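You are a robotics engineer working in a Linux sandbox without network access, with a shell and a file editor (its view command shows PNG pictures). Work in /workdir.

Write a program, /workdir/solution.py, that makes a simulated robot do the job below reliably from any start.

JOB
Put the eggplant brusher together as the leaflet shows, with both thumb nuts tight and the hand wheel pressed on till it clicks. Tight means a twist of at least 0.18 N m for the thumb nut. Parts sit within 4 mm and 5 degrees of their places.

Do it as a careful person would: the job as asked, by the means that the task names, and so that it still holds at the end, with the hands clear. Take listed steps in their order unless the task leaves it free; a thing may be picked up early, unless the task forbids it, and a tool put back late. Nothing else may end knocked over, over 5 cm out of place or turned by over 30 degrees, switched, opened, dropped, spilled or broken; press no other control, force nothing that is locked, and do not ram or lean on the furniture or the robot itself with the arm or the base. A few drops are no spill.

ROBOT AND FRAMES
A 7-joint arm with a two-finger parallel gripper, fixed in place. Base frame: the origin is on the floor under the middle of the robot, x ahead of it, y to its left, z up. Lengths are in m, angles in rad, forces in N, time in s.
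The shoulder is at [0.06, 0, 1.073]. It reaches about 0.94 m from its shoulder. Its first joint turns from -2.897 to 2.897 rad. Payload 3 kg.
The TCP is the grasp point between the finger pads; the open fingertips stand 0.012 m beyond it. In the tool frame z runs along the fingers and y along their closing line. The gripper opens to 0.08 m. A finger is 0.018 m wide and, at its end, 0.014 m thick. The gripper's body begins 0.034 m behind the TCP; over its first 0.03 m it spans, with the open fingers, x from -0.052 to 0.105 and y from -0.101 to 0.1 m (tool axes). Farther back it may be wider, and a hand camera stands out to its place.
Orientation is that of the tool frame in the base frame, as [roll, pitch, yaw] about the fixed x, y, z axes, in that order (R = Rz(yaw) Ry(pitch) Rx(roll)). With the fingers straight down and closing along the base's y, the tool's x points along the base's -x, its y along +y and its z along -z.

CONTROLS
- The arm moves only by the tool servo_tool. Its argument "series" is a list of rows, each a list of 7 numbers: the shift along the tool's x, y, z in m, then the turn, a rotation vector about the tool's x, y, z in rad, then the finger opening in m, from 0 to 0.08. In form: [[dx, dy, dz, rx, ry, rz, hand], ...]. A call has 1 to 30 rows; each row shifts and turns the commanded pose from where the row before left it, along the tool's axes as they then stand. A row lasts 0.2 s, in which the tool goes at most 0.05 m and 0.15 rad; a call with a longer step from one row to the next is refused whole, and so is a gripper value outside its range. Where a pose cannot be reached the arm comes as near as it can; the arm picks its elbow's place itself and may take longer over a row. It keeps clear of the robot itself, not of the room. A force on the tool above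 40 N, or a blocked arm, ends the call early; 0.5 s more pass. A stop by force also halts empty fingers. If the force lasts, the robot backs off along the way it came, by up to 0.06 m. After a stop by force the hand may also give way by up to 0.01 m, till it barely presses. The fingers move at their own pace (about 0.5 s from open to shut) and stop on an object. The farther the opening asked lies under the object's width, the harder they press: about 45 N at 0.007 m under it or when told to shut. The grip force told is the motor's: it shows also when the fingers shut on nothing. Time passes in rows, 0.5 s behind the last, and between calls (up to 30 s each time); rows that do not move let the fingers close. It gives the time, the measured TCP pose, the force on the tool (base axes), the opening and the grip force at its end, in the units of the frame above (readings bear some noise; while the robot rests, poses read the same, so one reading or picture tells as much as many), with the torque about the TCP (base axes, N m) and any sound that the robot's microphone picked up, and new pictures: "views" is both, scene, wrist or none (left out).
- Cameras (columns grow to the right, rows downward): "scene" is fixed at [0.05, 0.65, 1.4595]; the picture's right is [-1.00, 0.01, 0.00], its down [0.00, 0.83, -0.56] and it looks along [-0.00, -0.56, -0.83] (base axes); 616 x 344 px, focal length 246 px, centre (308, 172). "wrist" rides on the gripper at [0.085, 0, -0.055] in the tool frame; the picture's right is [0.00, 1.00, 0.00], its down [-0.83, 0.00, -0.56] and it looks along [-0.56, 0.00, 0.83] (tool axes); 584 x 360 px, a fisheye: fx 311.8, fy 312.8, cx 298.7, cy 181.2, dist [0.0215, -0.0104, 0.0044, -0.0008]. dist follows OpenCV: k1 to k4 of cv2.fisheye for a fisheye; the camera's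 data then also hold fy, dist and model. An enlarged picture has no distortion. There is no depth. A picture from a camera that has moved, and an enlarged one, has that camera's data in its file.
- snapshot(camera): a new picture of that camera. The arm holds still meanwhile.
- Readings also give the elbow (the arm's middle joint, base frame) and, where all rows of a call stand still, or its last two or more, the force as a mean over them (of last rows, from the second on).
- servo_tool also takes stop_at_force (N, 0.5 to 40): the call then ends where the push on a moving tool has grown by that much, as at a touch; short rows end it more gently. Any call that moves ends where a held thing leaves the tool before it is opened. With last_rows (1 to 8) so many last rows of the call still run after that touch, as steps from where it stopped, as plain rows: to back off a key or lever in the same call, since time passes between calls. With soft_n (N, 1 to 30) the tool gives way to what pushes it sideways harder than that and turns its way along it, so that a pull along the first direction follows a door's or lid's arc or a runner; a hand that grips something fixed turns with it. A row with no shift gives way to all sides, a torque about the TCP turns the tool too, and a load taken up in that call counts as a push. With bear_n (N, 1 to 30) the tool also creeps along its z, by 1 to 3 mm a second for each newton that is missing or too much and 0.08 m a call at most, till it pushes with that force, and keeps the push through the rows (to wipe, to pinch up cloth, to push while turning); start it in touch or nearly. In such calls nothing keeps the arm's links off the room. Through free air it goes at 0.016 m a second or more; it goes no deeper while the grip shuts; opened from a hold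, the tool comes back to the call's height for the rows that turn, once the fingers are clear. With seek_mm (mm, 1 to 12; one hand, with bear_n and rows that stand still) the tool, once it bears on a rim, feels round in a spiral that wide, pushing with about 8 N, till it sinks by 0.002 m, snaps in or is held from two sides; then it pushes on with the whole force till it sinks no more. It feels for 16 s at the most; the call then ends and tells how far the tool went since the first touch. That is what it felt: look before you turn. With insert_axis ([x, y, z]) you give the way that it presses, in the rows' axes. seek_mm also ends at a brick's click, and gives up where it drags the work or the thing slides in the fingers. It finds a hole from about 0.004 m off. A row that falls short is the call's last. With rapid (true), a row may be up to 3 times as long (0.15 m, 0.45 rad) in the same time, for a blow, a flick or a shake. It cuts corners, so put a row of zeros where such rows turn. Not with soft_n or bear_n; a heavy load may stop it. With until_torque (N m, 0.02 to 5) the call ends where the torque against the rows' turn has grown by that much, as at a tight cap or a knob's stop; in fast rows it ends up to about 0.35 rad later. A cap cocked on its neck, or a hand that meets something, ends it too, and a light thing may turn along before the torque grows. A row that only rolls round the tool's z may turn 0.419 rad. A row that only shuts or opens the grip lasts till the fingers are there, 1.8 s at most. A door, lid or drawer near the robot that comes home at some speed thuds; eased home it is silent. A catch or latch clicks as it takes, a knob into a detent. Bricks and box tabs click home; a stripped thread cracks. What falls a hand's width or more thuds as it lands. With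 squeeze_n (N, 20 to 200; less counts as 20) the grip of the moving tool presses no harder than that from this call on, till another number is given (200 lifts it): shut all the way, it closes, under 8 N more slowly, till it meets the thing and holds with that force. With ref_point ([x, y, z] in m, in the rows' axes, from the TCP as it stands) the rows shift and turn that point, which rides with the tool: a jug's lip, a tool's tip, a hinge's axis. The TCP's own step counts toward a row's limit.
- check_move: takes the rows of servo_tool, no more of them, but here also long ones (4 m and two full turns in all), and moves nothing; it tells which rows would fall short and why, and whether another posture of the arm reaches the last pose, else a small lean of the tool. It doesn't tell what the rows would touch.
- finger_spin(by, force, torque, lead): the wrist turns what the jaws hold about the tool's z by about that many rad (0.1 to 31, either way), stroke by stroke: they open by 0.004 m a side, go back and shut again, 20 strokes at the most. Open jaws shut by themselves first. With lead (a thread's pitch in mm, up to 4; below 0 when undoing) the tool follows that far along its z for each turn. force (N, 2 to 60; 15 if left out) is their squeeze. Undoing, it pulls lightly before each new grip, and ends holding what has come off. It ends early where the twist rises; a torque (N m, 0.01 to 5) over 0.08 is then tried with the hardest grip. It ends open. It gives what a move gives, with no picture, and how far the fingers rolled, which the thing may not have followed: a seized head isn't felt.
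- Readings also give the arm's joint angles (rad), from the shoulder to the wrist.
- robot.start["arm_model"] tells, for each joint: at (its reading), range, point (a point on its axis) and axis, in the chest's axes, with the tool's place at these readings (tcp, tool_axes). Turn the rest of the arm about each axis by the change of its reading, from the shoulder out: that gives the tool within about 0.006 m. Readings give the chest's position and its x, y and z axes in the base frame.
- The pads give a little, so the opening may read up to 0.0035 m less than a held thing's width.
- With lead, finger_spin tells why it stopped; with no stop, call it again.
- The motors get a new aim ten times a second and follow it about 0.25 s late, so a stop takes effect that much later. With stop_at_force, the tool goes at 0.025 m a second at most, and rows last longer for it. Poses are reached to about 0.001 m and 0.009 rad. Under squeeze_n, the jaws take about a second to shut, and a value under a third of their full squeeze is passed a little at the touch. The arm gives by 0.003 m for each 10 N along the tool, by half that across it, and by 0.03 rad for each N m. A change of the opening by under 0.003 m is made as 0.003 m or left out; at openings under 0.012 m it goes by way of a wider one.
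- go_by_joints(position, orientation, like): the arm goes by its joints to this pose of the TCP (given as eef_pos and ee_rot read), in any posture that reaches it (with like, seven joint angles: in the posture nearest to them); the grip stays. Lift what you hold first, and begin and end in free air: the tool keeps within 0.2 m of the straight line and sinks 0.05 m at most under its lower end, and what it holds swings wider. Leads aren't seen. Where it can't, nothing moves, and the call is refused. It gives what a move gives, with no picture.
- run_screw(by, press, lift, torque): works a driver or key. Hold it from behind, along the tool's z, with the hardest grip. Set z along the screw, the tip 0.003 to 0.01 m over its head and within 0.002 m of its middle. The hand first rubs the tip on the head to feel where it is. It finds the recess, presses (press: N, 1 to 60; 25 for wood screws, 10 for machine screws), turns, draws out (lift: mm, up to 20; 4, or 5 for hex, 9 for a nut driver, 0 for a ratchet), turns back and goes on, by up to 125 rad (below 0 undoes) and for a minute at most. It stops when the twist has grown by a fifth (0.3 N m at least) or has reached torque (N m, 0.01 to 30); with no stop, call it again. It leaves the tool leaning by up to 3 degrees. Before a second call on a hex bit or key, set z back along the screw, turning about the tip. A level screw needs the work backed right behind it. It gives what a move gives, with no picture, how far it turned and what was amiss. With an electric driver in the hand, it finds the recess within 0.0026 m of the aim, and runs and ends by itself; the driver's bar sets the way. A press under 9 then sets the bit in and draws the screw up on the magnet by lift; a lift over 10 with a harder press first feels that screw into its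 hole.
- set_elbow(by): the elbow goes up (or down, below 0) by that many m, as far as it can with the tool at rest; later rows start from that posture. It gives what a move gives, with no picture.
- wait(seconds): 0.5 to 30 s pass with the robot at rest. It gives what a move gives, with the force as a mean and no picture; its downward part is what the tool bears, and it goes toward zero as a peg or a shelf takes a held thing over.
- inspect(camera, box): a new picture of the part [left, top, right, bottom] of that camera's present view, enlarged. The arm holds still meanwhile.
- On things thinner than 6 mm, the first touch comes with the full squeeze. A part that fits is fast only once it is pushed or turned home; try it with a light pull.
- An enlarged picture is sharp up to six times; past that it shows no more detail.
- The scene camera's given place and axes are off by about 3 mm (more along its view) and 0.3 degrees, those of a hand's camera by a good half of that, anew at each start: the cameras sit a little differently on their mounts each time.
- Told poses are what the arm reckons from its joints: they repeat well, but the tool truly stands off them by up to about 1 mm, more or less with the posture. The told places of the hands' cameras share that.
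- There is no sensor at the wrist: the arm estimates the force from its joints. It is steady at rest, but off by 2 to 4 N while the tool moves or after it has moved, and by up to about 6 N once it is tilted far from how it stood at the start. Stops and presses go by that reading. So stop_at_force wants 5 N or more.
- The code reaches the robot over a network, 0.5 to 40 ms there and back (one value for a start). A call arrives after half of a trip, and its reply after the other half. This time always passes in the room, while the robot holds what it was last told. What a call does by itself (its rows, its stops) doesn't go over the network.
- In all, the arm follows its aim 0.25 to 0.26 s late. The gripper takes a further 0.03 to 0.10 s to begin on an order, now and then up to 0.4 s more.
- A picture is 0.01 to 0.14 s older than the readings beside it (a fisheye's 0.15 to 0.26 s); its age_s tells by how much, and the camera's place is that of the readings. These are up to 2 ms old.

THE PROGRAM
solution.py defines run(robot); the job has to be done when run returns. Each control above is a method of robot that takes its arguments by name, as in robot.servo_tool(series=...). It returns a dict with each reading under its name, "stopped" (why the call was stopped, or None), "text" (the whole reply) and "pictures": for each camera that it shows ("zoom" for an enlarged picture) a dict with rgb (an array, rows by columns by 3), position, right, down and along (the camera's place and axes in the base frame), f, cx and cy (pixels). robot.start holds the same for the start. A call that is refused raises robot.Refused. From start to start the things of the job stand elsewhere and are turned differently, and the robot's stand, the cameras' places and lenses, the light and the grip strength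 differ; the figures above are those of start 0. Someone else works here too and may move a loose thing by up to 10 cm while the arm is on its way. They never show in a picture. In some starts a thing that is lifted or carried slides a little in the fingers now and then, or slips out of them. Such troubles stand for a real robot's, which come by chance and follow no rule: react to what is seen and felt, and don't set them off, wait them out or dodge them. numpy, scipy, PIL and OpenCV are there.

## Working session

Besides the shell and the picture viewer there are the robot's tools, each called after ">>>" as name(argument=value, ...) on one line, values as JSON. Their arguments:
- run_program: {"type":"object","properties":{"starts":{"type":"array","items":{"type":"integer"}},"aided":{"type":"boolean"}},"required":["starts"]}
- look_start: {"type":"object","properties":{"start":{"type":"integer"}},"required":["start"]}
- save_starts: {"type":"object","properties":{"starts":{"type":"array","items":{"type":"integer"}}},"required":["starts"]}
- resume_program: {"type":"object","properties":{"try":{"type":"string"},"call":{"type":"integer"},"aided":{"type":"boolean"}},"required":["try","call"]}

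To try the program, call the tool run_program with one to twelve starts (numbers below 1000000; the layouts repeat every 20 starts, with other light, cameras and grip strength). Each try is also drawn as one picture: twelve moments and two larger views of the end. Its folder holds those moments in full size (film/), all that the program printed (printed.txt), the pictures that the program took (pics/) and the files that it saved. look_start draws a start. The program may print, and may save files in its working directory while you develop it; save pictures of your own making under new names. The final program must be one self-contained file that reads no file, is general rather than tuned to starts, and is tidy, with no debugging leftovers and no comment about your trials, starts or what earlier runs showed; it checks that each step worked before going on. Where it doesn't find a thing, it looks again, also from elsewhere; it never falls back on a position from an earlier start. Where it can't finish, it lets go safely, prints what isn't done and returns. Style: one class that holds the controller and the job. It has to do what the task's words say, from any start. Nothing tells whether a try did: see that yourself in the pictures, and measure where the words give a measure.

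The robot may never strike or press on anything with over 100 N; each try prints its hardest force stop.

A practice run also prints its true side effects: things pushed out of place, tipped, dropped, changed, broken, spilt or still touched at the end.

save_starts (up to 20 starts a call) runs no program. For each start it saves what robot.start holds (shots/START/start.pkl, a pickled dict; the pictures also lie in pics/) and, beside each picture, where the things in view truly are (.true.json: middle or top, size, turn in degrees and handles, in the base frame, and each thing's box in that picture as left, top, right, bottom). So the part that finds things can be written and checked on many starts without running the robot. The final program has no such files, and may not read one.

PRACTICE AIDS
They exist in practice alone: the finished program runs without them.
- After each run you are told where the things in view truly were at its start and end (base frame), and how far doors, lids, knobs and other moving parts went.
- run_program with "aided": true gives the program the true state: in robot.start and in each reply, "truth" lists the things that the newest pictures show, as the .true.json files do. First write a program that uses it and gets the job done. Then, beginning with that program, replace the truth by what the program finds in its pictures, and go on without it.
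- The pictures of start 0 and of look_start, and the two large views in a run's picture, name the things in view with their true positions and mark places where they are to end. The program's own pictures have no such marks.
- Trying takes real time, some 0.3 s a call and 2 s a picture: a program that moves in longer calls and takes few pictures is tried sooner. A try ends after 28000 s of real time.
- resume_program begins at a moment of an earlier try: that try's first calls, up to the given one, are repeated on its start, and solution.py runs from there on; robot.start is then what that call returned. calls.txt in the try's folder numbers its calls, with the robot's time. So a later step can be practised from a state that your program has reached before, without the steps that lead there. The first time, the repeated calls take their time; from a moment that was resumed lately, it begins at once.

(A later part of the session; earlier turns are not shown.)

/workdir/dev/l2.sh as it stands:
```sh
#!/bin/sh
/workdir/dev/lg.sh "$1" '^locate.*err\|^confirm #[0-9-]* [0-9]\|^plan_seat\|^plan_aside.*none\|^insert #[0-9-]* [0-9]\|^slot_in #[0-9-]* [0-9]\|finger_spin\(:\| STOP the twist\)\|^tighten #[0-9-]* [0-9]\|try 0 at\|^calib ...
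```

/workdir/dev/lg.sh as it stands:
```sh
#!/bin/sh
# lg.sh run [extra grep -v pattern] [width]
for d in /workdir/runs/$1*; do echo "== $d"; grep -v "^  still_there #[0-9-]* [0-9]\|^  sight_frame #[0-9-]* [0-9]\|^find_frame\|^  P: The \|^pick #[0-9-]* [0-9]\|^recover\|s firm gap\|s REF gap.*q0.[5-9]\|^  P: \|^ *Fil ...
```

>>> run_program(starts=[424,319,226,334,413,417], aided=true)

```text
start 424: the program ran to its end; ended at 1069 s after 504 calls; force stops 0; side effects: none; picture: runs/063_start424/film.png
truly, at the start (base frame, m): brusher frame middle [0.619, 0.496, 0.791], turned -54.0 degrees; dirt pan middle [0.742, 0.324, 0.751], turned -42.0 degrees; drive brush middle [0.444, 0.636, 0.769], turned -41.0 degrees; short brush middle [0.485, 0.58, 0.769], turned -41.0 degrees; bearing keeper middle [0.453, 0.354, 0.758], turned 122.0 degrees; bearing keeper middle [0.493, 0.275, 0.758], turned 18.0 degrees; splash guard middle [0.551, 0.286, 0.79], turned -46.0 degrees; thumb nut middle [0.335, 0.483, 0.748], turned -141.0 degrees; thumb nut middle [0.693, 0.242, 0.748], turned -36.0 degrees; hand wheel middle [0.601, 0.184, 0.775], turned -136.0 degrees; seed packet middle [0.255, 0.614, 0.749], turned -41.0 degrees
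truly, at the end (base frame, m): brusher frame middle [0.607, 0.484, 0.791], turned -63.0 degrees; dirt pan middle [0.607, 0.485, 0.761], turned 117.0 degrees; drive brush middle [0.588, 0.458, 0.801], turned -153.0 degrees; short brush middle [0.634, 0.496, 0.801], turned 27.0 degrees; bearing keeper middle [0.646, 0.407, 0.817], turned -62.0 degrees; bearing keeper middle [0.567, 0.561, 0.817], turned 117.0 degrees; splash guard middle [0.66, 0.512, 0.812], turned 117.0 degrees; thumb nut middle [0.567, 0.561, 0.835], turned -114.0 degrees; thumb nut middle [0.647, 0.407, 0.835], turned 86.0 degrees; hand wheel middle [0.635, 0.367, 0.801], turned -153.0 degrees; brusher leaflet middle [0.719, 0.703, 0.873], turned -42.0 degrees; fittings board middle [0.513, 0.281, 0.752], turned -46.0 degrees; roller rest middle [0.459, 0.602, 0.747], turned -41.0 degrees
truly, parts that move: light switch rocker turns from -7 (shut) to 7 (open) degrees: 7 at the start, 7 to 7 on the way, 7 at the end; second light switch rocker turns from -7 (shut) to 7 (open) degrees: 7 at the start, 7 to 7 on the way, 7 at the end; brown mailer right inner wall turns from 90 (shut) to 0 (open) degrees: -0 at the start, -0 to -0 on the way, -0 at the end; brown mailer right wall top turns from 90 (shut) to 0 (open) degrees: -0 at the start, -0 to -0 on the way, -0 at the end; brown mailer right back ear turns from 90 (shut) to 0 (open) degrees: 0 at the start, 0 to 0 on the way, 0 at the end; brown mailer right front ear turns from 90 (shut) to 0 (open) degrees: -0 at the start, -0 to -0 on the way, -0 at the end

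start 319: the program ran to its end; ended at 981 s after 451 calls; force stops 0; side effects: none; picture: runs/063_start319/film.png
truly, at the start (base frame, m): brusher frame middle [0.666, -0.16, 0.791], turned -95.0 degrees; dirt pan middle [0.657, -0.331, 0.751], turned 0.0 degrees; drive brush middle [0.62, 0.124, 0.769], turned -82.0 degrees; short brush middle [0.614, 0.055, 0.769], turned -82.0 degrees; bearing keeper middle [0.457, -0.106, 0.758], turned 0.0 degrees; bearing keeper middle [0.53, -0.075, 0.754], turned 134.0 degrees; splash guard middle [0.516, -0.24, 0.79], turned -90.0 degrees; thumb nut middle [0.41, -0.091, 0.748], turned -105.0 degrees; thumb nut middle [0.549, -0.395, 0.748], turned -107.0 degrees; hand wheel middle [0.481, -0.348, 0.775], turned 180.0 degrees; fittings board middle [0.485, -0.218, 0.752], turned -90.0 degrees
truly, at the end (base frame, m): brusher frame middle [0.663, -0.162, 0.791], turned -97.0 degrees; dirt pan middle [0.664, -0.162, 0.761], turned 84.0 degrees; drive brush middle [0.633, -0.173, 0.801], turned 173.0 degrees; short brush middle [0.692, -0.165, 0.801], turned 173.0 degrees; bearing keeper middle [0.653, -0.248, 0.817], turned 84.0 degrees; bearing keeper middle [0.674, -0.076, 0.817], turned 83.0 degrees; splash guard middle [0.723, -0.169, 0.812], turned 83.0 degrees; thumb nut middle [0.673, -0.075, 0.835], turned 64.0 degrees; thumb nut middle [0.653, -0.248, 0.835], turned -3.0 degrees; hand wheel middle [0.621, -0.274, 0.801], turned 173.0 degrees; brusher leaflet middle [0.936, -0.153, 0.873], turned -78.0 degrees; fittings board middle [0.485, -0.218, 0.752], turned -90.0 degrees; roller rest middle [0.609, 0.089, 0.747], turned -82.0 degrees
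truly, parts that move: brown mailer right inner wall turns from 90 (shut) to 0 (open) degrees: -0 at the start, -0 to -0 on the way, -0 at the end; brown mailer right wall top turns from 90 (shut) to 0 (open) degrees: -0 at the start, -0 to -0 on the way, -0 at the end; brown mailer right outer wall turns from 90 (shut) to 0 (open) degrees: -0 at the start, -0 to -0 on the way, -0 at the end

start 226: the program ran to its end; ended at 1020 s after 443 calls; force stops 0; side effects: none; picture: runs/063_start226/film.png
truly, at the start (base frame, m): brusher frame middle [0.435, -0.549, 0.791], turned -134.0 degrees; dirt pan middle [0.278, -0.684, 0.751], turned -49.0 degrees; drive brush middle [0.536, -0.355, 0.769], turned -136.0 degrees; short brush middle [0.476, -0.391, 0.769], turned -136.0 degrees; bearing keeper middle [0.228, -0.386, 0.758], turned 141.0 degrees; bearing keeper middle [0.536, -0.27, 0.75], turned -135.0 degrees; splash guard middle [0.205, -0.486, 0.79], turned -135.0 degrees; thumb nut middle [0.406, -0.252, 0.748], turned 129.0 degrees; thumb nut middle [0.22, -0.554, 0.748], turned 31.0 degrees; hand wheel middle [0.105, -0.538, 0.775], turned 135.0 degrees; seed packet middle [0.544, -0.185, 0.749], turned -131.0 degrees; brown mailer right inner wall middle [0.623, -0.141, 0.741], turned to -0.0 degrees (shut 90.0, open 0.0); brown mailer right wall top middle [0.646, -0.117, 0.741], turned to -0.0 degrees (shut 90.0, open 0.0); brown mailer right front ear middle [0.624, -0.029, 0.741], turned to -0.0 degrees (shut 90.0, open 0.0); brown mailer right outer wall middle [0.67, -0.093, 0.741], turned to -0.0 degrees (shut 90.0, open 0.0); seed packet middle [0.636, -0.276, 0.749], turned -138.0 degrees
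truly, at the end (base frame, m): brusher frame middle [0.434, -0.548, 0.791], turned -134.0 degrees; dirt pan middle [0.433, -0.548, 0.761], turned -134.0 degrees; drive brush middle [0.404, -0.538, 0.801], turned 136.0 degrees; short brush middle [0.455, -0.568, 0.801], turned 135.0 degrees; bearing keeper middle [0.495, -0.486, 0.817], turned -134.0 degrees; bearing keeper middle [0.374, -0.61, 0.817], turned -135.0 degrees; splash guard middle [0.477, -0.591, 0.812], turned 45.0 degrees; thumb nut middle [0.373, -0.61, 0.835], turned -160.0 degrees; thumb nut middle [0.495, -0.486, 0.835], turned -22.0 degrees; hand wheel middle [0.332, -0.611, 0.801], turned 135.0 degrees; brusher leaflet middle [0.572, -0.696, 0.873], turned -132.0 degrees; roller rest middle [0.501, -0.367, 0.747], turned -136.0 degrees; fittings board middle [0.199, -0.449, 0.752], turned -135.0 degrees; seed packet middle [0.636, -0.276, 0.749], turned -138.0 degrees; light switch rocker middle [0.564, -0.969, 1.243], turned to 7.0 degrees (shut -7.0, open 7.0)
truly, parts that move: brown mailer right inner wall turns from 90 (shut) to 0 (open) degrees: -0 at the start, -0 to -0 on the way, -0 at the end; brown mailer right wall top turns from 90 (shut) to 0 (open) degrees: -0 at the start, -0 to -0 on the way, -0 at the end; brown mailer right front ear turns from 90 (shut) to 0 (open) degrees: -0 at the start, -0 to -0 on the way, -0 at the end; brown mailer right outer wall turns from 90 (shut) to 0 (open) degrees: -0 at the start, -0 to -0 on the way, -0 at the end; light switch rocker turns from -7 (shut) to 7 (open) degrees: 7 at the start, 7 to 7 on the way, 7 at the end; second light switch rocker turns from -7 (shut) to 7 (open) degrees: 7 at the start, 7 to 7 on the way, 7 at the end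; brown mailer right back ear turns from 90 (shut) to 0 (open) degrees: 0 at the start, 0 to 0 on the way, 0 at the end; brown mailer right lid wing turns from 90 (shut) to 0 (open) degrees: 0 at the start, 0 to 0 on the way, 0 at the end

start 334: the program ran to its end; ended at 1002 s after 455 calls; force stops 0; side effects: none; picture: runs/063_start334/film.png
truly, at the start (base frame, m): brusher frame middle [0.579, 0.355, 0.791], turned -132.0 degrees; dirt pan middle [0.698, 0.218, 0.751], turned -119.0 degrees; drive brush middle [0.382, 0.5, 0.769], turned -33.0 degrees; short brush middle [0.431, 0.45, 0.769], turned -33.0 degrees; bearing keeper middle [0.365, 0.273, 0.754], turned -129.0 degrees; bearing keeper middle [0.442, 0.286, 0.758], turned 44.0 degrees; splash guard middle [0.541, 0.196, 0.79], turned -46.0 degrees; thumb nut middle [0.42, 0.188, 0.748], turned 27.0 degrees; thumb nut middle [0.471, 0.206, 0.756], turned 131.0 degrees; hand wheel middle [0.591, 0.094, 0.775], turned -136.0 degrees; roller rest middle [0.402, 0.469, 0.747], turned -33.0 degrees; seed packet middle [0.22, 0.508, 0.749], turned -41.0 degrees; seed packet middle [0.312, 0.6, 0.749], turned -48.0 degrees; fittings board middle [0.503, 0.19, 0.752], turned -46.0 degrees; brown mailer right inner wall middle [0.176, 0.588, 0.741], turned to -0.0 degrees (shut 90.0, open 0.0)
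truly, at the end (base frame, m): brusher frame middle [0.59, 0.4, 0.791], turned -135.0 degrees; dirt pan middle [0.589, 0.399, 0.761], turned 45.0 degrees; drive brush middle [0.559, 0.41, 0.801], turned 135.0 degrees; short brush middle [0.61, 0.378, 0.801], turned -45.0 degrees; bearing keeper middle [0.529, 0.338, 0.817], turned -135.0 degrees; bearing keeper middle [0.651, 0.462, 0.817], turned 45.0 degrees; splash guard middle [0.633, 0.358, 0.812], turned 45.0 degrees; thumb nut middle [0.528, 0.338, 0.835], turned 94.0 degrees; thumb nut middle [0.651, 0.461, 0.835], turned -165.0 degrees; hand wheel middle [0.488, 0.337, 0.801], turned 135.0 degrees; brusher leaflet middle [0.779, 0.531, 0.873], turned -60.0 degrees; fittings board middle [0.503, 0.189, 0.752], turned -46.0 degrees; roller rest middle [0.402, 0.469, 0.747], turned -33.0 degrees
truly, parts that move: brown mailer right inner wall turns from 90 (shut) to 0 (open) degrees: -0 at the start, -0 to -0 on the way, -0 at the end; brown mailer right wall top turns from 90 (shut) to 0 (open) degrees: -0 at the start, -0 to -0 on the way, -0 at the end; brown mailer right outer wall turns from 90 (shut) to 0 (open) degrees: -0 at the start, -0 to -0 on the way, -0 at the end; brown mailer right front ear turns from 90 (shut) to 0 (open) degrees: -0 at the start, -0 to -0 on the way, -0 at the end

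start 413: the program ran to its end; ended at 891 s after 406 calls; force stops 0; side effects: none; picture: runs/063_start413/film.png
truly, at the start (base frame, m): brusher frame middle [0.623, 0.424, 0.791], turned -49.0 degrees; dirt pan middle [0.806, 0.333, 0.751], turned 22.0 degrees; drive brush middle [0.433, 0.592, 0.769], turned -52.0 degrees; short brush middle [0.463, 0.529, 0.769], turned -52.0 degrees; bearing keeper middle [0.375, 0.41, 0.75], turned -112.0 degrees; bearing keeper middle [0.498, 0.336, 0.758], turned 62.0 degrees; splash guard middle [0.606, 0.275, 0.79], turned -47.0 degrees; thumb nut middle [0.556, 0.191, 0.748], turned 41.0 degrees; thumb nut middle [0.408, 0.32, 0.748], turned 12.0 degrees; hand wheel middle [0.654, 0.172, 0.775], turned -137.0 degrees
truly, at the end (base frame, m): brusher frame middle [0.623, 0.424, 0.791], turned -49.0 degrees; dirt pan middle [0.624, 0.424, 0.761], turned -49.0 degrees; drive brush middle [0.61, 0.394, 0.801], turned -139.0 degrees; short brush middle [0.645, 0.443, 0.801], turned 41.0 degrees; bearing keeper middle [0.68, 0.359, 0.817], turned -49.0 degrees; bearing keeper middle [0.565, 0.49, 0.817], turned 132.0 degrees; splash guard middle [0.668, 0.463, 0.812], turned 132.0 degrees; thumb nut middle [0.565, 0.489, 0.835], turned -176.0 degrees; thumb nut middle [0.68, 0.359, 0.835], turned -46.0 degrees; hand wheel middle [0.678, 0.318, 0.801], turned -139.0 degrees; brusher leaflet middle [0.777, 0.646, 0.873], turned -45.0 degrees; fittings board middle [0.569, 0.271, 0.752], turned -47.0 degrees; roller rest middle [0.442, 0.555, 0.747], turned -52.0 degrees; seed packet middle [0.383, 0.671, 0.749], turned -48.0 degrees
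truly, parts that move: brown mailer right inner wall turns from 90 (shut) to 0 (open) degrees: -0 at the start, -0 to -0 on the way, -0 at the end; brown mailer right wall top turns from 90 (shut) to 0 (open) degrees: -0 at the start, -0 to -0 on the way, -0 at the end; brown mailer right outer wall turns from 90 (shut) to 0 (open) degrees: -0 at the start, -0 to -0 on the way, -0 at the end; brown mailer right front ear turns from 90 (shut) to 0 (open) degrees: -0 at the start, -0 to -0 on the way, -0 at the end

start 417: the program ran to its end; ended at 976 s after 445 calls; force stops 0; side effects: none; picture: runs/063_start417/film.png
truly, at the start (base frame, m): brusher frame middle [0.537, 0.549, 0.791], turned -43.0 degrees; dirt pan middle [0.707, 0.447, 0.751], turned -37.0 degrees; drive brush middle [0.349, 0.729, 0.769], turned -49.0 degrees; short brush middle [0.381, 0.667, 0.769], turned -49.0 degrees; bearing keeper middle [0.291, 0.544, 0.75], turned 23.0 degrees; bearing keeper middle [0.398, 0.473, 0.758], turned 44.0 degrees; splash guard middle [0.496, 0.382, 0.79], turned -46.0 degrees; thumb nut middle [0.333, 0.368, 0.748], turned -72.0 degrees; thumb nut middle [0.607, 0.389, 0.748], turned -116.0 degrees; hand wheel middle [0.547, 0.28, 0.775], turned -136.0 degrees
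truly, at the end (base frame, m): brusher frame middle [0.536, 0.549, 0.791], turned -43.0 degrees; dirt pan middle [0.538, 0.549, 0.761], turned 137.0 degrees; drive brush middle [0.527, 0.518, 0.801], turned -134.0 degrees; short brush middle [0.556, 0.57, 0.801], turned 46.0 degrees; bearing keeper middle [0.6, 0.489, 0.817], turned -43.0 degrees; bearing keeper middle [0.474, 0.608, 0.817], turned -44.0 degrees; splash guard middle [0.578, 0.592, 0.812], turned 137.0 degrees; thumb nut middle [0.6, 0.489, 0.835], turned -110.0 degrees; thumb nut middle [0.473, 0.609, 0.835], turned 162.0 degrees; hand wheel middle [0.601, 0.448, 0.801], turned -134.0 degrees; brusher leaflet middle [0.682, 0.707, 0.873], turned -45.0 degrees; roller rest middle [0.359, 0.693, 0.747], turned -49.0 degrees; fittings board middle [0.458, 0.376, 0.752], turned -46.0 degrees; seed packet middle [0.276, 0.777, 0.749], turned -48.0 degrees
truly, parts that move: brown mailer right inner wall turns from 90 (shut) to 0 (open) degrees: -0 at the start, -0 to -0 on the way, -0 at the end; brown mailer right wall top turns from 90 (shut) to 0 (open) degrees: -0 at the start, -0 to -0 on the way, -0 at the end; brown mailer right back ear turns from 90 (shut) to 0 (open) degrees: 0 at the start, 0 to 0 on the way, 0 at the end; brown mailer right outer wall turns from 90 (shut) to 0 (open) degrees: -0 at the start, -0 to -0 on the way, -0 at the end
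```

```bash
cd /workdir && dev/l2.sh 063 | head -70; grep -h "^confirm" runs/063*/log.txt | grep -i keeper | cut -c1-140
```

```text
== /workdir/runs/063_start226
plan_aside #233-233 nut cost 17 lean 4/8 at [ 1. -1. 19.] margin 12.0/8.0
 #263 servo_tool: the tool went since the first touch: [-0.0006, 0.0005, 0.0]
fetch #283-292 SETBACK the fingers missed the nut
--- left thumb nut try 1 at #294
locate #294-301 SETBACK the nut is not where it was
--- left thumb nut try 2 at #301
calls 443 cpu 61
== /workdir/runs/063_start319
 check_hold #56-58 SLID gap 2.6 [-0.7 -0.1 3.5 | 0.4 -0.6 0.1] q0.84 d9
 remeasure #164-164 DENIED keeper f-0.02 q0.28 seen 0.99
still_there #162-164 SETBACK the keeper has been moved
fetch #159-164 SETBACK the keeper has been moved
--- right keeper try 1 at #166
 #275 servo_tool: the tool went since the first touch: [-0.005, -0.0012, -0.0005]
 #309 servo_tool STOP stopped in row 11: the held thing left the tool; the commanded pose is now the measured one
--- left thumb nut try 1 at #311
calls 451 cpu 68
== /workdir/runs/063_start334
 check_hold #47-49 REF gap 2.5 [0.1 -0.4 0.8 | 0.1 -0.6 0.3] q1.00 d7
plan_aside #195-195 keeper cost 49 lean 8/8 at [ 0. 38. 20.] margin 12.0/8.0
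 check_hold #269-271 REF gap 25.3 [-1.0 0.2 1.0 | 0.2 -0.2 -0.0] q1.00 d62
plan_pull #345-345 leeway 12.6 at [-87. -61. 70.] move [-42.4 -25.9 -0.0 | 0.0 0.0 -2.1]
calls 455 cpu 69
== /workdir/runs/063_start413
plan_aside #153-153 keeper cost 111 lean 45/45 at [ 0. 38. 20.] margin 12.0/8.0
 check_hold #289-291 REF gap 26.0 [-0.7 -0.0 0.8 | 0.2 -0.3 -0.0] q1.00 d67
calls 406 cpu 59
== /workdir/runs/063_start417
 check_hold #58-60 SLID gap 2.5 [0.7 -0.2 -1.0 | -0.6 0.0 -0.1] q0.97 d10
plan_drag #196-196 way [-16. -12. 0.] lean 0 cost -42
plan_aside #295-295 nut cost 19 lean 8/8 at [-1. -1. 19.] margin 12.0/8.0
calls 445 cpu 67
== /workdir/runs/063_start424
plan_drag #151-151 way [ 54. -59. 0.] lean 0 cost 80
plan_drag #197-197 way [-47. 82. 0.] lean 0 cost -33
 check_hold #229-231 SLID gap 17.2 [-0.2 -0.4 2.4 | 0.2 0.4 0.0] q0.97 d52
 #306 servo_tool STOP stopped in row 5: the held thing left the tool; the commanded pose is now the measured one
fetch #295-306 SETBACK the nut slipped out of the fingers
--- left thumb nut try 1 at #308
plan_pull #406-406 leeway 14.9 at [87. 61. 70.] move [-3.0 -16.8 -0.0 | -0.0 0.0 -8.1]
 #444 servo_tool STOP stopped in row 7: the held thing left the tool; the commanded pose is now the measured one
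fetch #433-444 SETBACK the guard slipped out of the fingers
--- splash guard try 1 at #446
calls 504 cpu 96
confirm #187-194 0.6s right keeper [0.4 -0.7 -0.8 | 0.1 -0.2 -0.2] q0.84 f0.76 seen 1.82 d43
confirm #226-233 0.6s left keeper [0.0 -0.1 0.1 | -0.2 -0.9 0.0] q0.87 f0.71 seen 1.29 d53
confirm #198-205 0.7s right keeper [0.2 0.1 0.0 | -0.1 -0.4 0.1] q0.93 f0.81 seen 1.67 d46
confirm #237-244 0.6s left keeper [-0.0 -0.3 -0.2 | 0.0 0.2 -0.0] q0.95 f0.83 seen 1.79 d56
confirm #181-188 0.6s right keeper [0.6 0.2 -0.2 | 0.1 -0.1 -0.3] q0.83 f0.83 seen 1.81 d43
confirm #247-254 0.6s left keeper [-0.4 -0.4 -0.5 | -0.2 -0.1 -0.2] q0.91 f0.74 seen 1.88 d58
confirm #185-192 0.6s right keeper [0.2 -0.3 -0.1 | 0.1 -0.2 -0.4] q0.88 f0.82 seen 1.79 d43
confirm #224-231 0.6s left keeper [0.2 -0.4 0.1 | 0.1 0.4 0.2] q0.92 f0.75 seen 1.36 d53
confirm #182-189 0.6s right keeper [0.3 0.1 -0.1 | -0.2 0.7 0.2] q0.91 f0.81 seen 1.83 d43
confirm #239-246 0.6s left keeper [0.4 0.1 -0.3 | -0.4 1.1 -0.5] q0.88 f0.78 seen 1.58 d56
confirm #183-190 0.6s right keeper [-0.0 -0.7 0.0 | -0.2 -0.8 0.1] q0.93 f0.81 seen 1.86 d43
confirm #240-247 0.6s left keeper [-0.2 -0.5 -0.5 | 0.2 0.3 0.1] q0.97 f0.83 seen 1.82 d56
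```

```bash
cd /workdir && sed -n 560,960p dev/d_job.py
```

```text
        if thing is self.held:
            grips, widths, cost = inv(self.hold.T)[None], np.array([self.hold.width]), np.zeros(1)
            pick_cost = np.zeros(1)
        elif self.snags(thing, np.array([shifted(thing.T, lift) for lift in LIFTS])):
            return None
        else:
            upright = (lean(thing.T @ kind.grips) < MOST_LEAN) & ((thing.T @ kind.grips)[:, :3, 1] @ closing >= 0)
            grips, widths = kind.grips[upright], kind.widths[upright]
            cost = kind.costs[upright] + 0.6 * lean(thing.T @ grips)
            pick_cost = np.full(len(grips), np.nan)
        margins = np.zeros(len(grips))
        tipped = grips @ pose(R=angles(y=tip))
        slants = np.degrees(np.arccos(np.clip(-goals[:, 2, :3] @ tipped[:, :3, 2].T, -1, 1)))
        slants[clearance(shifted(goals, entry), kind.blocks, self.obstacles(goals[:, :3, 3], thing)) < 0.001] = 180
        cost = cost + 0.8 * slants + extra[:, None]
        pairs = np.argwhere(slants < slant)[np.argsort(cost[slants < slant], kind="stable")]
        best = Bag(cost=np.inf)
        while len(pairs) and cost[tuple(pairs[0])] < best.cost:
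            (g, i), pairs = pairs[:300].T, pairs[300:]
            new = np.unique(i[np.isnan(pick_cost[i])])
            if len(new):
                pick_cost[new], margins[new] = self.pick_costs(thing, thing.T @ grips[new], widths[new])
                pairs = pairs[~np.isinf(pick_cost[pairs[:, 1]])]
            total = cost[g, i] + pick_cost[i]
            g, i, total = (v[total < best.cost] for v in (g, i, total))
            if len(g):
                put_cost, release = self.put_costs(thing, goals[g] @ tipped[i], widths[i], entry)
                k = np.argmin(total + put_cost)
                if total[k] + put_cost[k] < best.cost:
                    g, i = g[k], i[k]
                    best = Bag(cost=total[k] + put_cost[k], goal=goals[g] @ tipped[i] @ inv(grips[i]), index=g,
                               grip=grips[i], width=widths[i], margin=margins[i], release=release[k])
        return best if np.isfinite(best.cost) else None

    def plan_seat(self, thing, seat, closing=0 * UP):
        goals = self.frame.T @ seat.poses
        return self.plan(thing, goals, 6 * (1 - goals[:, 2, 2]), self.frame.T[:3, :3] @ seat.entry,
                         seat.slant + 4 * (thing is self.held), closing=closing)

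    def free_spots(self, thing):
        """A few places on the bench where the kit was laid out, clear of other things and within easy reach."""
        radius = thing.kind.size / 2
        x, y = np.meshgrid(*[np.arange(-0.4, 0.41, 0.02)] * 2)
        points = self.centre + np.c_[x.ravel(), y.ravel(), 0 * x.ravel()]
        points = points[self.on_bench(points, radius + 0.02) & (inset(self.area, points) > radius - 0.07)]
        around = gather([(t.kind.blocks, t.T) for t in self.others(thing)])
        local = np.einsum("hnmi,mij->hnmj", (LIFTS[:, None] + points)[:, :, None] - around.centres, around.axes)
        gaps = norm(np.maximum(np.abs(local) - around.halves, 0), axis=3).min(0) - radius
        tall = block_corners(around)[..., 2].max(1) > self.bench + 0.05
        merit = (np.minimum(gaps.min(1), 0.03) + 0.5 * np.minimum(gaps[:, tall].min(1), 0.1)
                 - 0.4 * np.maximum(np.abs(norm((points - self.shoulder)[:, :2], axis=1) - 0.54) - 0.1, 0))
        merit[gaps.min(1) < 0.005] = -np.inf
        spots = []
        while len(spots) < 3 and np.isfinite(merit).any():
            spots.append(points[np.argmax(merit)])
            merit[norm(points - spots[-1], axis=1) < 0.05] = -np.inf
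        return spots

    def serves(self, thing, T, seat, better):
        """Whether a thing that lay at a pose could be taken for its seat, or be laid down in a better way."""
        truth = thing.T, self.held
        thing.T, self.held = T, None
        found = self.plan_seat(thing, seat) or any(next(self.plan_rests(thing, way), None) for way in better)
        thing.T, self.held = truth
        return bool(found)

    def plan_rests(self, thing, attitudes):
        """Poses on free spots, in some attitudes and facing any way, each with a move that lays a thing there."""
        kind = thing.kind
        yaws = range(0, 360, 30 if kind.axis == 0 else 15)
        choices = list(product(enumerate(self.free_spots(thing)), attitudes, yaws))
        goals = np.array([resting(kind, angles(z=yaw) @ R, spot, self.bench) for (_, spot), R, yaw in choices])
        costs = np.array([8.0 * i for (i, _), _, _ in choices])
        for tips in [[0]] + [[kind.steady, -kind.steady]] * bool(kind.steady):
            while np.isfinite(costs).any():
                plans = [self.plan(thing, goals, costs, 0.02 * UP, tip=tip) for tip in tips]
                plan = min(filter(None, plans), key=lambda plan: plan.cost, default=None)
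                if not plan:
                    break
                plan.goal = shifted(plan.goal, (self.bench - apply(plan.goal, kind.corners)[:, 2].min()) * UP)
                goal = goals[plan.index]
                yield goal, plan
                costs[[norm((T - goal)[:3, 3]) < 0.02 and attitude_gap(kind, T, goal) < 20 for T in goals]] = np.inf

    def plan_aside(self, thing, seat, tumble=True):
        """A move to a free spot from which the thing can be taken for its seat, or else as near to that as can be.

        tumble: a thing that lies the right way up may be laid down in another way.
        """
        kind = thing.kind
        now = levelled(kind, self.tool @ self.hold.T if thing is self.held else thing.T)[:3, :3]
        homes = seat.poses[:1] if kind.axis != 0 else seat.poses[::len(seat.poses) // 7 + 1]
        rests = kind.rests[:1] if favour(kind, now) and not tumble else kind.rests[:2]
        ways = [[R @ home[:3, :3] for home in homes] for R in rests] + [[now]]
        for rank, way in enumerate(ways):
            plans = []
            for goal, plan in islice(self.plan_rests(thing, way), 12):
                plan.cost += 150 * rank
                if self.serves(thing, goal, seat, ways[:rank]):
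                    return plan
                plans.append(plan)
            if plans:
                return plans[len(thing.trail) % len(plans)]
        return None

    def plan_drag(self, thing, plumb):
        """A slide into the open, unless the thing would topple or roll far.

        plumb: only if that frees a grip, with upright fingers, and not for a round thing on its side.
        """
        def merit(way):
            if not self.on_bench(corners + way, 0.01).all():
                return -np.inf
            room = self.room(shifted(thing.T @ kind.grips[good], way), kind.widths[good] + 0.008, around).max()
            rolled = norm(np.cross(way, thing.T[:3, kind.axis])) if rolls else 0
            return min(room, 0.008) - 0.1 * rolled if room > 0 or not plumb else -np.inf

        kind = thing.kind
        corners, around = apply(thing.T, kind.corners), self.obstacles(apply(thing.T, kind.middle), thing)
        good = np.argsort(kind.costs + lean(thing.T @ kind.grips))[:40]
        rolls = kind.axis is not None and abs(thing.T[2, kind.axis]) < 0.5
        if np.ptp(corners[:, 2]) > (0.045 if rolls else 0.035) or thing.name == "pan" or rolls and plumb:
            return None
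        return self.plan_slide(thing, merit, 0.14, 12, plumb)

    def plan_ledge(self, thing):
        """A slide of the fallen guard to where a corner of it stands out over the bench's edge, or nearer to that."""
        def merit(way):
            safe = self.on_bench(centre + way + 0.4 * (corners - centre), 0).all()
            return min(-inset(self.outline, corners + way).min(), 0.045) if safe else -np.inf

        corners, centre = apply(thing.T, thing.kind.corners), apply(thing.T, thing.kind.middle)
        return self.plan_slide(thing, merit, 0.3, 3, False) if abs(thing.T[2, 1]) > 0.5 else None

    def plan_slide(self, thing, merit, longest, step, plumb):
        """The free straight way of most merit, out of headings a step apart, and where to bear on the thing for it."""
        kind, centre = thing.kind, apply(thing.T, thing.kind.middle)
        around = self.obstacles(centre + (longest - 0.14) * np.r_[np.eye(3), -np.eye(3)], thing)
        lifted = shifted(thing.T, 0.0025 * UP)
        least = min(clearance(lifted[None], kind.blocks, around)[0], 0.0015) - 0.0007
        options = []
        for heading in range(0, 360, step):
            ways = np.arange(0.005, longest + MM, 0.005)[:, None] * angles(z=heading)[:, 0]
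            places = shifted(np.tile(lifted, (len(ways), 1, 1)), ways)
            gaps = np.minimum.accumulate(clearance(places, kind.blocks, around))
            for way, gap in zip(ways[gaps > least][3::3], gaps[3::3]):
                been = any(norm(centre + way - place) < 0.02 for place in thing.trail)
                far = max(norm((centre + way - self.shoulder)[:2]) - 0.7, 0)
                worth = merit(way) + 0.5 * min(gap, 0.002) - 0.025 * norm(way) - 0.02 * been - 0.1 * far
                options += [(worth, way)] * int(np.isfinite(worth))
        over = fingertips_on(thing, [(0, 0)] if plumb else [*product((0, 12, -12, 20, -20), (0, 4, -4)),
                                                            *product([0], (12, -12, 25, -25))])
        for worth, way in sorted(options, key=lambda o: -o[0])[:20]:
            touches = shifted(over, -0.004 * unit(way))  # borne on behind its middle, it won't trip forward
            room = self.room(touches, np.zeros(len(touches)), around, [share * way for share in (0, 0.33, 0.67, 1)])
            cost = crowding(room, 0.002 * plumb) + lean(touches) - 500 * np.minimum(room, 0.015)
            fine = np.flatnonzero(np.isfinite(cost))
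            if len(fine):
                fine = fine[self.reaches(touches[fine], shifted(touches[fine], way), self.raised(touches[fine]))]
            if len(fine):
                return Bag(cost=-5000 * worth, touch=touches[fine[np.argmin(cost[fine])]], way=way)
        return None

    def plan_pry(self, thing, seat):
        """A pinch with the fingers askew on a long edge of the fallen guard, and the way that swings it upright."""
        kind = thing.kind
        few, backs = (lean(kind.grips) < 50) & (kind.grips[:, 2, 3] > 0.075), (-7, 0, 5, 10, 13)
        pinches = np.concatenate([drawn(0, 0, back) @ kind.grips[few] for back in backs])
        costs = np.concatenate([kind.costs[few] + 3 * back for back in backs]) + lean(pinches)
        options = []
        for T, roll in product((thing.T, thing.T @ drawn(0, 0, 85, angles(x=180))), range(0, 81, 10)):
            rise = -np.degrees(np.arctan2(T[2, 1], T[2, 2]))
            grips, gaps = askew(pinches, roll * np.sign(rise))
            fine = np.flatnonzero((gaps < 0.068) & (lean(T @ grips) < MOST_LEAN))
            if roll < abs(rise) < 100 and len(fine):
                cost, margins = self.pick_costs(thing, T @ grips[fine], gaps[fine].round(3), dip=20)
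                options += [Bag(cost=c + costs[i] + 2 * roll, T=T, rise=rise, roll=roll * np.sign(rise), seat=seat,
                                pinch=pinches[i], grip=grips[i], width=gaps[i], margin=m)
                            for i, c, m in zip(fine, cost, margins) if np.isfinite(c)]
        around, shares = self.obstacles(thing.T[:3, 3], thing, dip=20), np.linspace(0, 1, 9)
        for plan in sorted(options, key=lambda plan: plan.cost)[:60]:
            grips, gaps = map(np.array, zip(*(askew(plan.pinch, (1 - share) * plan.roll) for share in shares)))
            arc = np.array([plan.T @ pose(R=angles(x=share * plan.rise)) for share in shares]) @ grips
            for drift in (0, 0.3, 0.6, 1):  # where the arc meets things, the foot is drawn after the hand
                tools = shifted(arc, drift * shares[:, None] * (arc[0] - arc)[:, :3, 3] * (1, 1, 0))
                plates = tools @ inv(grips)
                if ((self.room(tools, gaps, around) > 0).all() and not self.snags(thing, plates)
                        and self.on_bench(plates[-1, :3, 3], 0.01) and self.reaches(tools).all()):
                    thing.T, plan.path = plan.T, inv(plan.T) @ tools[1:]
                    return plan
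        return None

    def spare(self, thing, seat, frames):
        """For poses of the frame: the reach and the room left over when a part is brought to its seat plumb."""
        radii = np.arange(0.5, 1, 0.002)
        ladder = np.array([pose((self.shoulder[0] + r, self.shoulder[1], self.bench + 0.09), DOWN) for r in radii])
        span = radii[self.reaches(ladder)].max() - thing.reserve
        kind, home = seat.kind, max(seat.poses, key=lambda T: T[2, 2])
        around = self.obstacles(frames[:, :3, 3], thing, *self.carried(self.frame))
        before = frames @ shifted(home, seat.entry)
        best = np.full(len(frames), -np.inf)
        good = np.argsort(kind.costs + 1.4 * lean(home @ kind.grips), kind="stable")[:80]
        room = self.room(home @ kind.grips[good], kind.widths[good] + 0.0036, self.frame_blocks(), (0 * UP, seat.entry))
        for i in good[room > min(room.max() - MM, 0)][:6]:
            tools = np.concatenate([frames @ home, before]) @ kind.grips[i]
            reach = span - norm((tools[:, :3, 3] - self.shoulder)[:, :2], axis=1)
            room = clearance(tools, hand(kind.widths[i] + 0.008), around)
            best = np.maximum(best, np.minimum(reach, room).reshape(2, -1).min(0))
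        return np.minimum(best, clearance(before, kind.blocks, around))

    def plan_shift(self, thing, seat):
        """A move of the frame that leaves more to spare at a seat."""
        return self.plan_pull(lambda frames: self.spare(thing, seat, frames)).first

    def plan_retreat(self, thing, seat):
        """A move of the frame that makes room for the hand to grip a part beside it, or else to drag it."""
        def leeway(frames):
            poses = (inv(frames)[:, None] @ tools[fine]).reshape(-1, 4, 4)
            room = self.room(poses, np.tile(openings[fine], len(frames)), self.frame_blocks()).reshape(len(frames), -1)
            return np.minimum(room.max(1), self.spare(thing, seat, frames) + 0.003)

        kind, around = thing.kind, self.obstacles(thing.T[:3, 3], thing, *self.carried(self.frame))
        good = np.argsort(kind.costs + lean(thing.T @ kind.grips), kind="stable")[:60]
        over = fingertips_on(thing, [(0, 0)])
        for tools, openings in ((thing.T @ kind.grips[good], kind.widths[good] + 0.008), (over, np.zeros(len(over)))):
            free = self.room(tools, openings, around) > 0.002
            fine = np.flatnonzero(free & self.reaches(tools, self.raised(tools)))[:12]
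            best = self.plan_pull(leeway) if len(fine) else None
            if best and best.leeway > 0.002:
                return best.first
        return None

    def plan_release(self, thing, seat):
        """A move of the frame away from a part that is wedged against it."""
        def leeway(frames):
            gaps = clearance(inv(frames) @ thing.T, thing.kind.blocks, self.frame_blocks())
            return np.minimum(gaps - 0.005, self.spare(thing, seat, frames) + 0.003)

        return self.plan_pull(leeway).first

    def frame_blocks(self):
        return gather([(self.frame.kind.blocks, np.eye(4))] + [(t.kind.blocks, t.home) for t in self.things if t.seat])

    def pulls(self, T):
        """The pulls at its walls that the frame has room for if it stands at a pose; it swings round as it follows."""
        frame, kind = self.frame, self.frame.kind
        grips = kind.grips[lean(T @ kind.grips) < 35]
        for keeper in (t for t in self.things if t.seat and t.name == "keeper"):  # the pads must shut on the wall alone
            grips = grips[clearance(grips, blocks(fingers(0)), gather([(keeper.kind.blocks, keeper.home)])) > 0.0025]
        truth, frame.T = frame.T, T
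        body, around = self.frame_blocks(), self.obstacles(T[:3, 3], *self.carried(frame))
        costs, margins = self.pick_costs(frame, T @ grips, np.full(len(grips), kind.widths[0]))
        frame.T = truth
        costs += lean(T @ grips)
        lifted = shifted(T, 0.007 * UP)
        least = min(clearance(lifted[None], body, around)[0] - 0.001, 0.005)
        ways = np.array([cm / 100 * angles(z=heading)[:, 0] for cm in range(1, 7) for heading in range(0, 360, 15)])
        for spot in np.unique(grips[np.isfinite(costs), :3, 3], axis=0):
            i = np.argmin(np.where(norm(grips[:, :3, 3] - spot, axis=1) < MM, costs, np.inf))
            pick = T @ grips[i]
            arm = (pick - T)[:3, 3] * (1, 1, 0)
            moves = np.array([[pose(pick[:3, 3] + s * way, turn(s * np.cross(arm, way) / (arm @ arm + FRAME_DRAG ** 2)))
                               @ pose(-pick[:3, 3]) for way in ways] for s in (0.33, 0.67, 1)])
            gaps = np.minimum(clearance((moves @ lifted).reshape(-1, 4, 4), body, around),
                              clearance((moves @ pick).reshape(-1, 4, 4), hand(0.03), around)).reshape(3, -1).min(0)
            middles = (moves[-1] @ T)[:, :3, 3]
            fine = (gaps > least) & self.on_bench(middles, 0.11) & (norm(middles - self.centre, axis=1) < 0.15)
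            for k in np.flatnonzero(fine & self.reaches(moves[-1] @ pick)):
                yield Bag(cost=0, grip=grips[i], width=kind.widths[0], margin=margins[i], move=moves[-1, k],
                          effort=0.0005 + 0.03 * norm(ways[k]))

    def plan_pull(self, leeway):
        """The first of the few short pulls at the frame that gain most leeway."""
        now = leeway(self.frame.T[None])[0]
        best = Bag(T=self.frame.T, first=None, effort=0.0, leeway=now, worth=now + 0.0015)
        front = [best]
        for depth in range(5):
            if best.leeway > (0.001 if depth else 0.004):
                break
            reached = [Bag(T=pull.move @ node.T, first=node.first or pull, effort=node.effort + pull.effort)
                       for node in front for pull in self.pulls(node.T)]
            for first in range(0, len(reached), 200):
                some = reached[first:first + 200]
                for node, value in zip(some, leeway(np.array([node.T for node in some]))):
                    node.leeway, node.worth = value, min(value, 0.012) - node.effort
            front = []
            for node in sorted(reached, key=lambda node: -node.worth):
                if len(front) < 6 and all(norm((node.T - other.T)[:3] * (0.1, 0.1, 0, 1)) > 0.04 for other in front):
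                    front.append(node)
            best = max([best] + front, key=lambda node: node.worth)
        return best

    def next_move(self, thing, seat):
        """The best move for a loose part, as (cost, action, plan); what twice failed to move it is passed over."""
        shift, retreat, release = ((self.shift_frame, planner, seat)
                                   for planner in (self.plan_shift, self.plan_retreat, self.plan_release))
        if thing is self.guard:
            remedies = [shift, (self.pry, self.plan_pry, seat), (self.drag, self.plan_ledge), retreat, release]
        else:
            remedies = [shift, (self.lay_aside, self.plan_aside, seat, False), (self.drag, self.plan_drag, True),
                        retreat, (self.drag, self.plan_drag, False), (self.lay_aside, self.plan_aside, seat, True),
                        release]
        futile = sum(norm(apply(thing.T, thing.kind.middle) - place) < 0.005 for place in thing.trail) // 2
        moves = []
        for rank, (action, planner, *arguments) in enumerate([(self.fetch, self.plan_seat, seat)] + remedies):
            plan = planner(thing, *arguments)
            if plan:
                moves.append((1000 * rank + plan.cost, action, plan))
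                if rank == 0 or len(moves) > futile:
                    return moves[-1]
        return moves[futile % len(moves)] if moves else (np.inf, None, None)

    # ------------------------------------------------------------ handling parts

    def reach_for(self, thing, plan):
        """Looks once more from just above, and brings the open fingers round the thing."""
        self.set_opening(plan.width + plan.margin)
        self.travel(shifted(backed(thing.T @ plan.grip), 0.04 * UP))
        thing.T = self.still_there(thing)
        self.creep(backed(thing.T @ plan.grip))
        self.creep(thing.T @ plan.grip)

    def shut_on(self, thing, plan):
        self.set_opening(0)
        if not max(plan.width - 0.0045, 0.0007) < self.state["finger_gap"] < plan.width + 0.003:
            self.set_opening(plan.width + plan.margin)
            raise Setback(f"the fingers missed the {thing.name}")

    def take_hold(self, thing, plan):
        """Grips a part and notes how it looks between the fingers, so that a slide will show."""
        self.shut_on(thing, plan)
        miss = apply(inv(self.tool), (thing.T @ plan.grip)[:3, 3]) * (1, 0, 1)
        T = shifted(inv(plan.grip), miss)
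        self.held = thing
        self.hold = Bag(T=T, seen=T, origin=thing.T, gap=self.state["finger_gap"], width=plan.width, tries=0)
        if self.screened(thing, self.tool[None])[0]:
            return
        if self.check_hold(-0.05) < 0.3:
            self.let_go(plan.margin)
            raise Setback(f"the {thing.name} is not between the fingers as it should be")
        if norm(apply(self.hold.T, thing.kind.middle) - apply(T, thing.kind.middle)) < 0.004:
            self.hold.T = T

    def lift(self, thing, plan):
        if not self.glide(shifted(self.aim, 0.03 * UP), step=0.005, stop_at_force=15):
            self.let_go(plan.margin)
            raise Setback(f"the {thing.name} does not come free")

    def still_there(self, thing):
        view = self.picture(apply(thing.T, thing.kind.middle), thing.kind.size / 2 + 0.02)
        fit = self.remeasure(thing, [view], (1, 1, 0.3, 0.2, 0.2, 0.7))
        if fit.seen < 0.25:
            return thing.T
        if fit.denied or norm(fit.T[:3, 3] - thing.T[:3, 3]) > 0.003:
            raise Setback(f"the {thing.name} has been moved")
        return fit.T

    def check_hold(self, doubt=0.05):
        """Sees how the held thing has moved in the fingers; gives the share of its edges that bear that out."""
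        kind, hold = self.held.kind, self.hold
        view = self.picture(apply(self.tool @ hold.T, kind.middle), kind.size / 2 + 0.015)
        around = [(t.kind.blocks, t.T) for t in self.others()]
        T, share = follow_hold(view, kind, self.tool @ hold.seen, self.tool, around, doubt)
        hold.T, hold.seen = inv(self.tool) @ T @ inv(hold.seen) @ hold.T, inv(self.tool) @ T
        return share

    def sight_frame(self, views):
        """Measures the frame anew, and searches round its place if it fits poorly there; tells whether it was seen."""
        if self.held:
            for view in views:
                load = view.told @ inv(self.camera) @ self.hold.T
                view.near = gather([(view.near, np.eye(4)), (self.held.kind.blocks, load)])
        fit = self.remeasure(self.frame, views, STANDING)
        if fit.quality < 0.6:
            find = detect(views, self.frame.kind, self.beside(self.frame), self.bench, LEVEL, guess=self.frame.T,
                          like=self.station)
            if find and find.quality > fit.quality + 0.15:
                level = levelled(self.frame.kind, find.T)
                self.frame.T = pose(find.T[:3, 3] * (1, 1, 0) + self.bench * UP, level[:3, :3])
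                fit = self.remeasure(self.frame, views, STANDING)
        if fit.quality > 0.35:
            self.frame.T = fit.T
        return fit.quality > 0.35

    def let_go(self, margin):
        self.held.T, self.held = self.tool @ self.hold.T, None
        self.set_opening(self.hold.width + margin)
        self.move(backed(self.aim), step=0.005)
        self.rise()

    def set_down(self, plan):
        """Lowers the held thing onto the bench till it touches; after a setback from higher up."""
        self.carry(shifted(plan.goal, 0.025 * min(self.tries, 2) * UP) @ inv(self.hold.T))
        self.check_hold()
        put = plan.goal @ inv(self.hold.T)
        if self.glide(shifted(put, 0.008 * UP), step=0.005, stop_at_force=9):
            self.glide(shifted(put, -0.01 * UP), step=0.002, stop_at_force=6)
        self.let_go(plan.release)

    def fetch(self, thing, plan):
        """Takes up a part for its seat; one that is already part of the way in is only gripped."""
```

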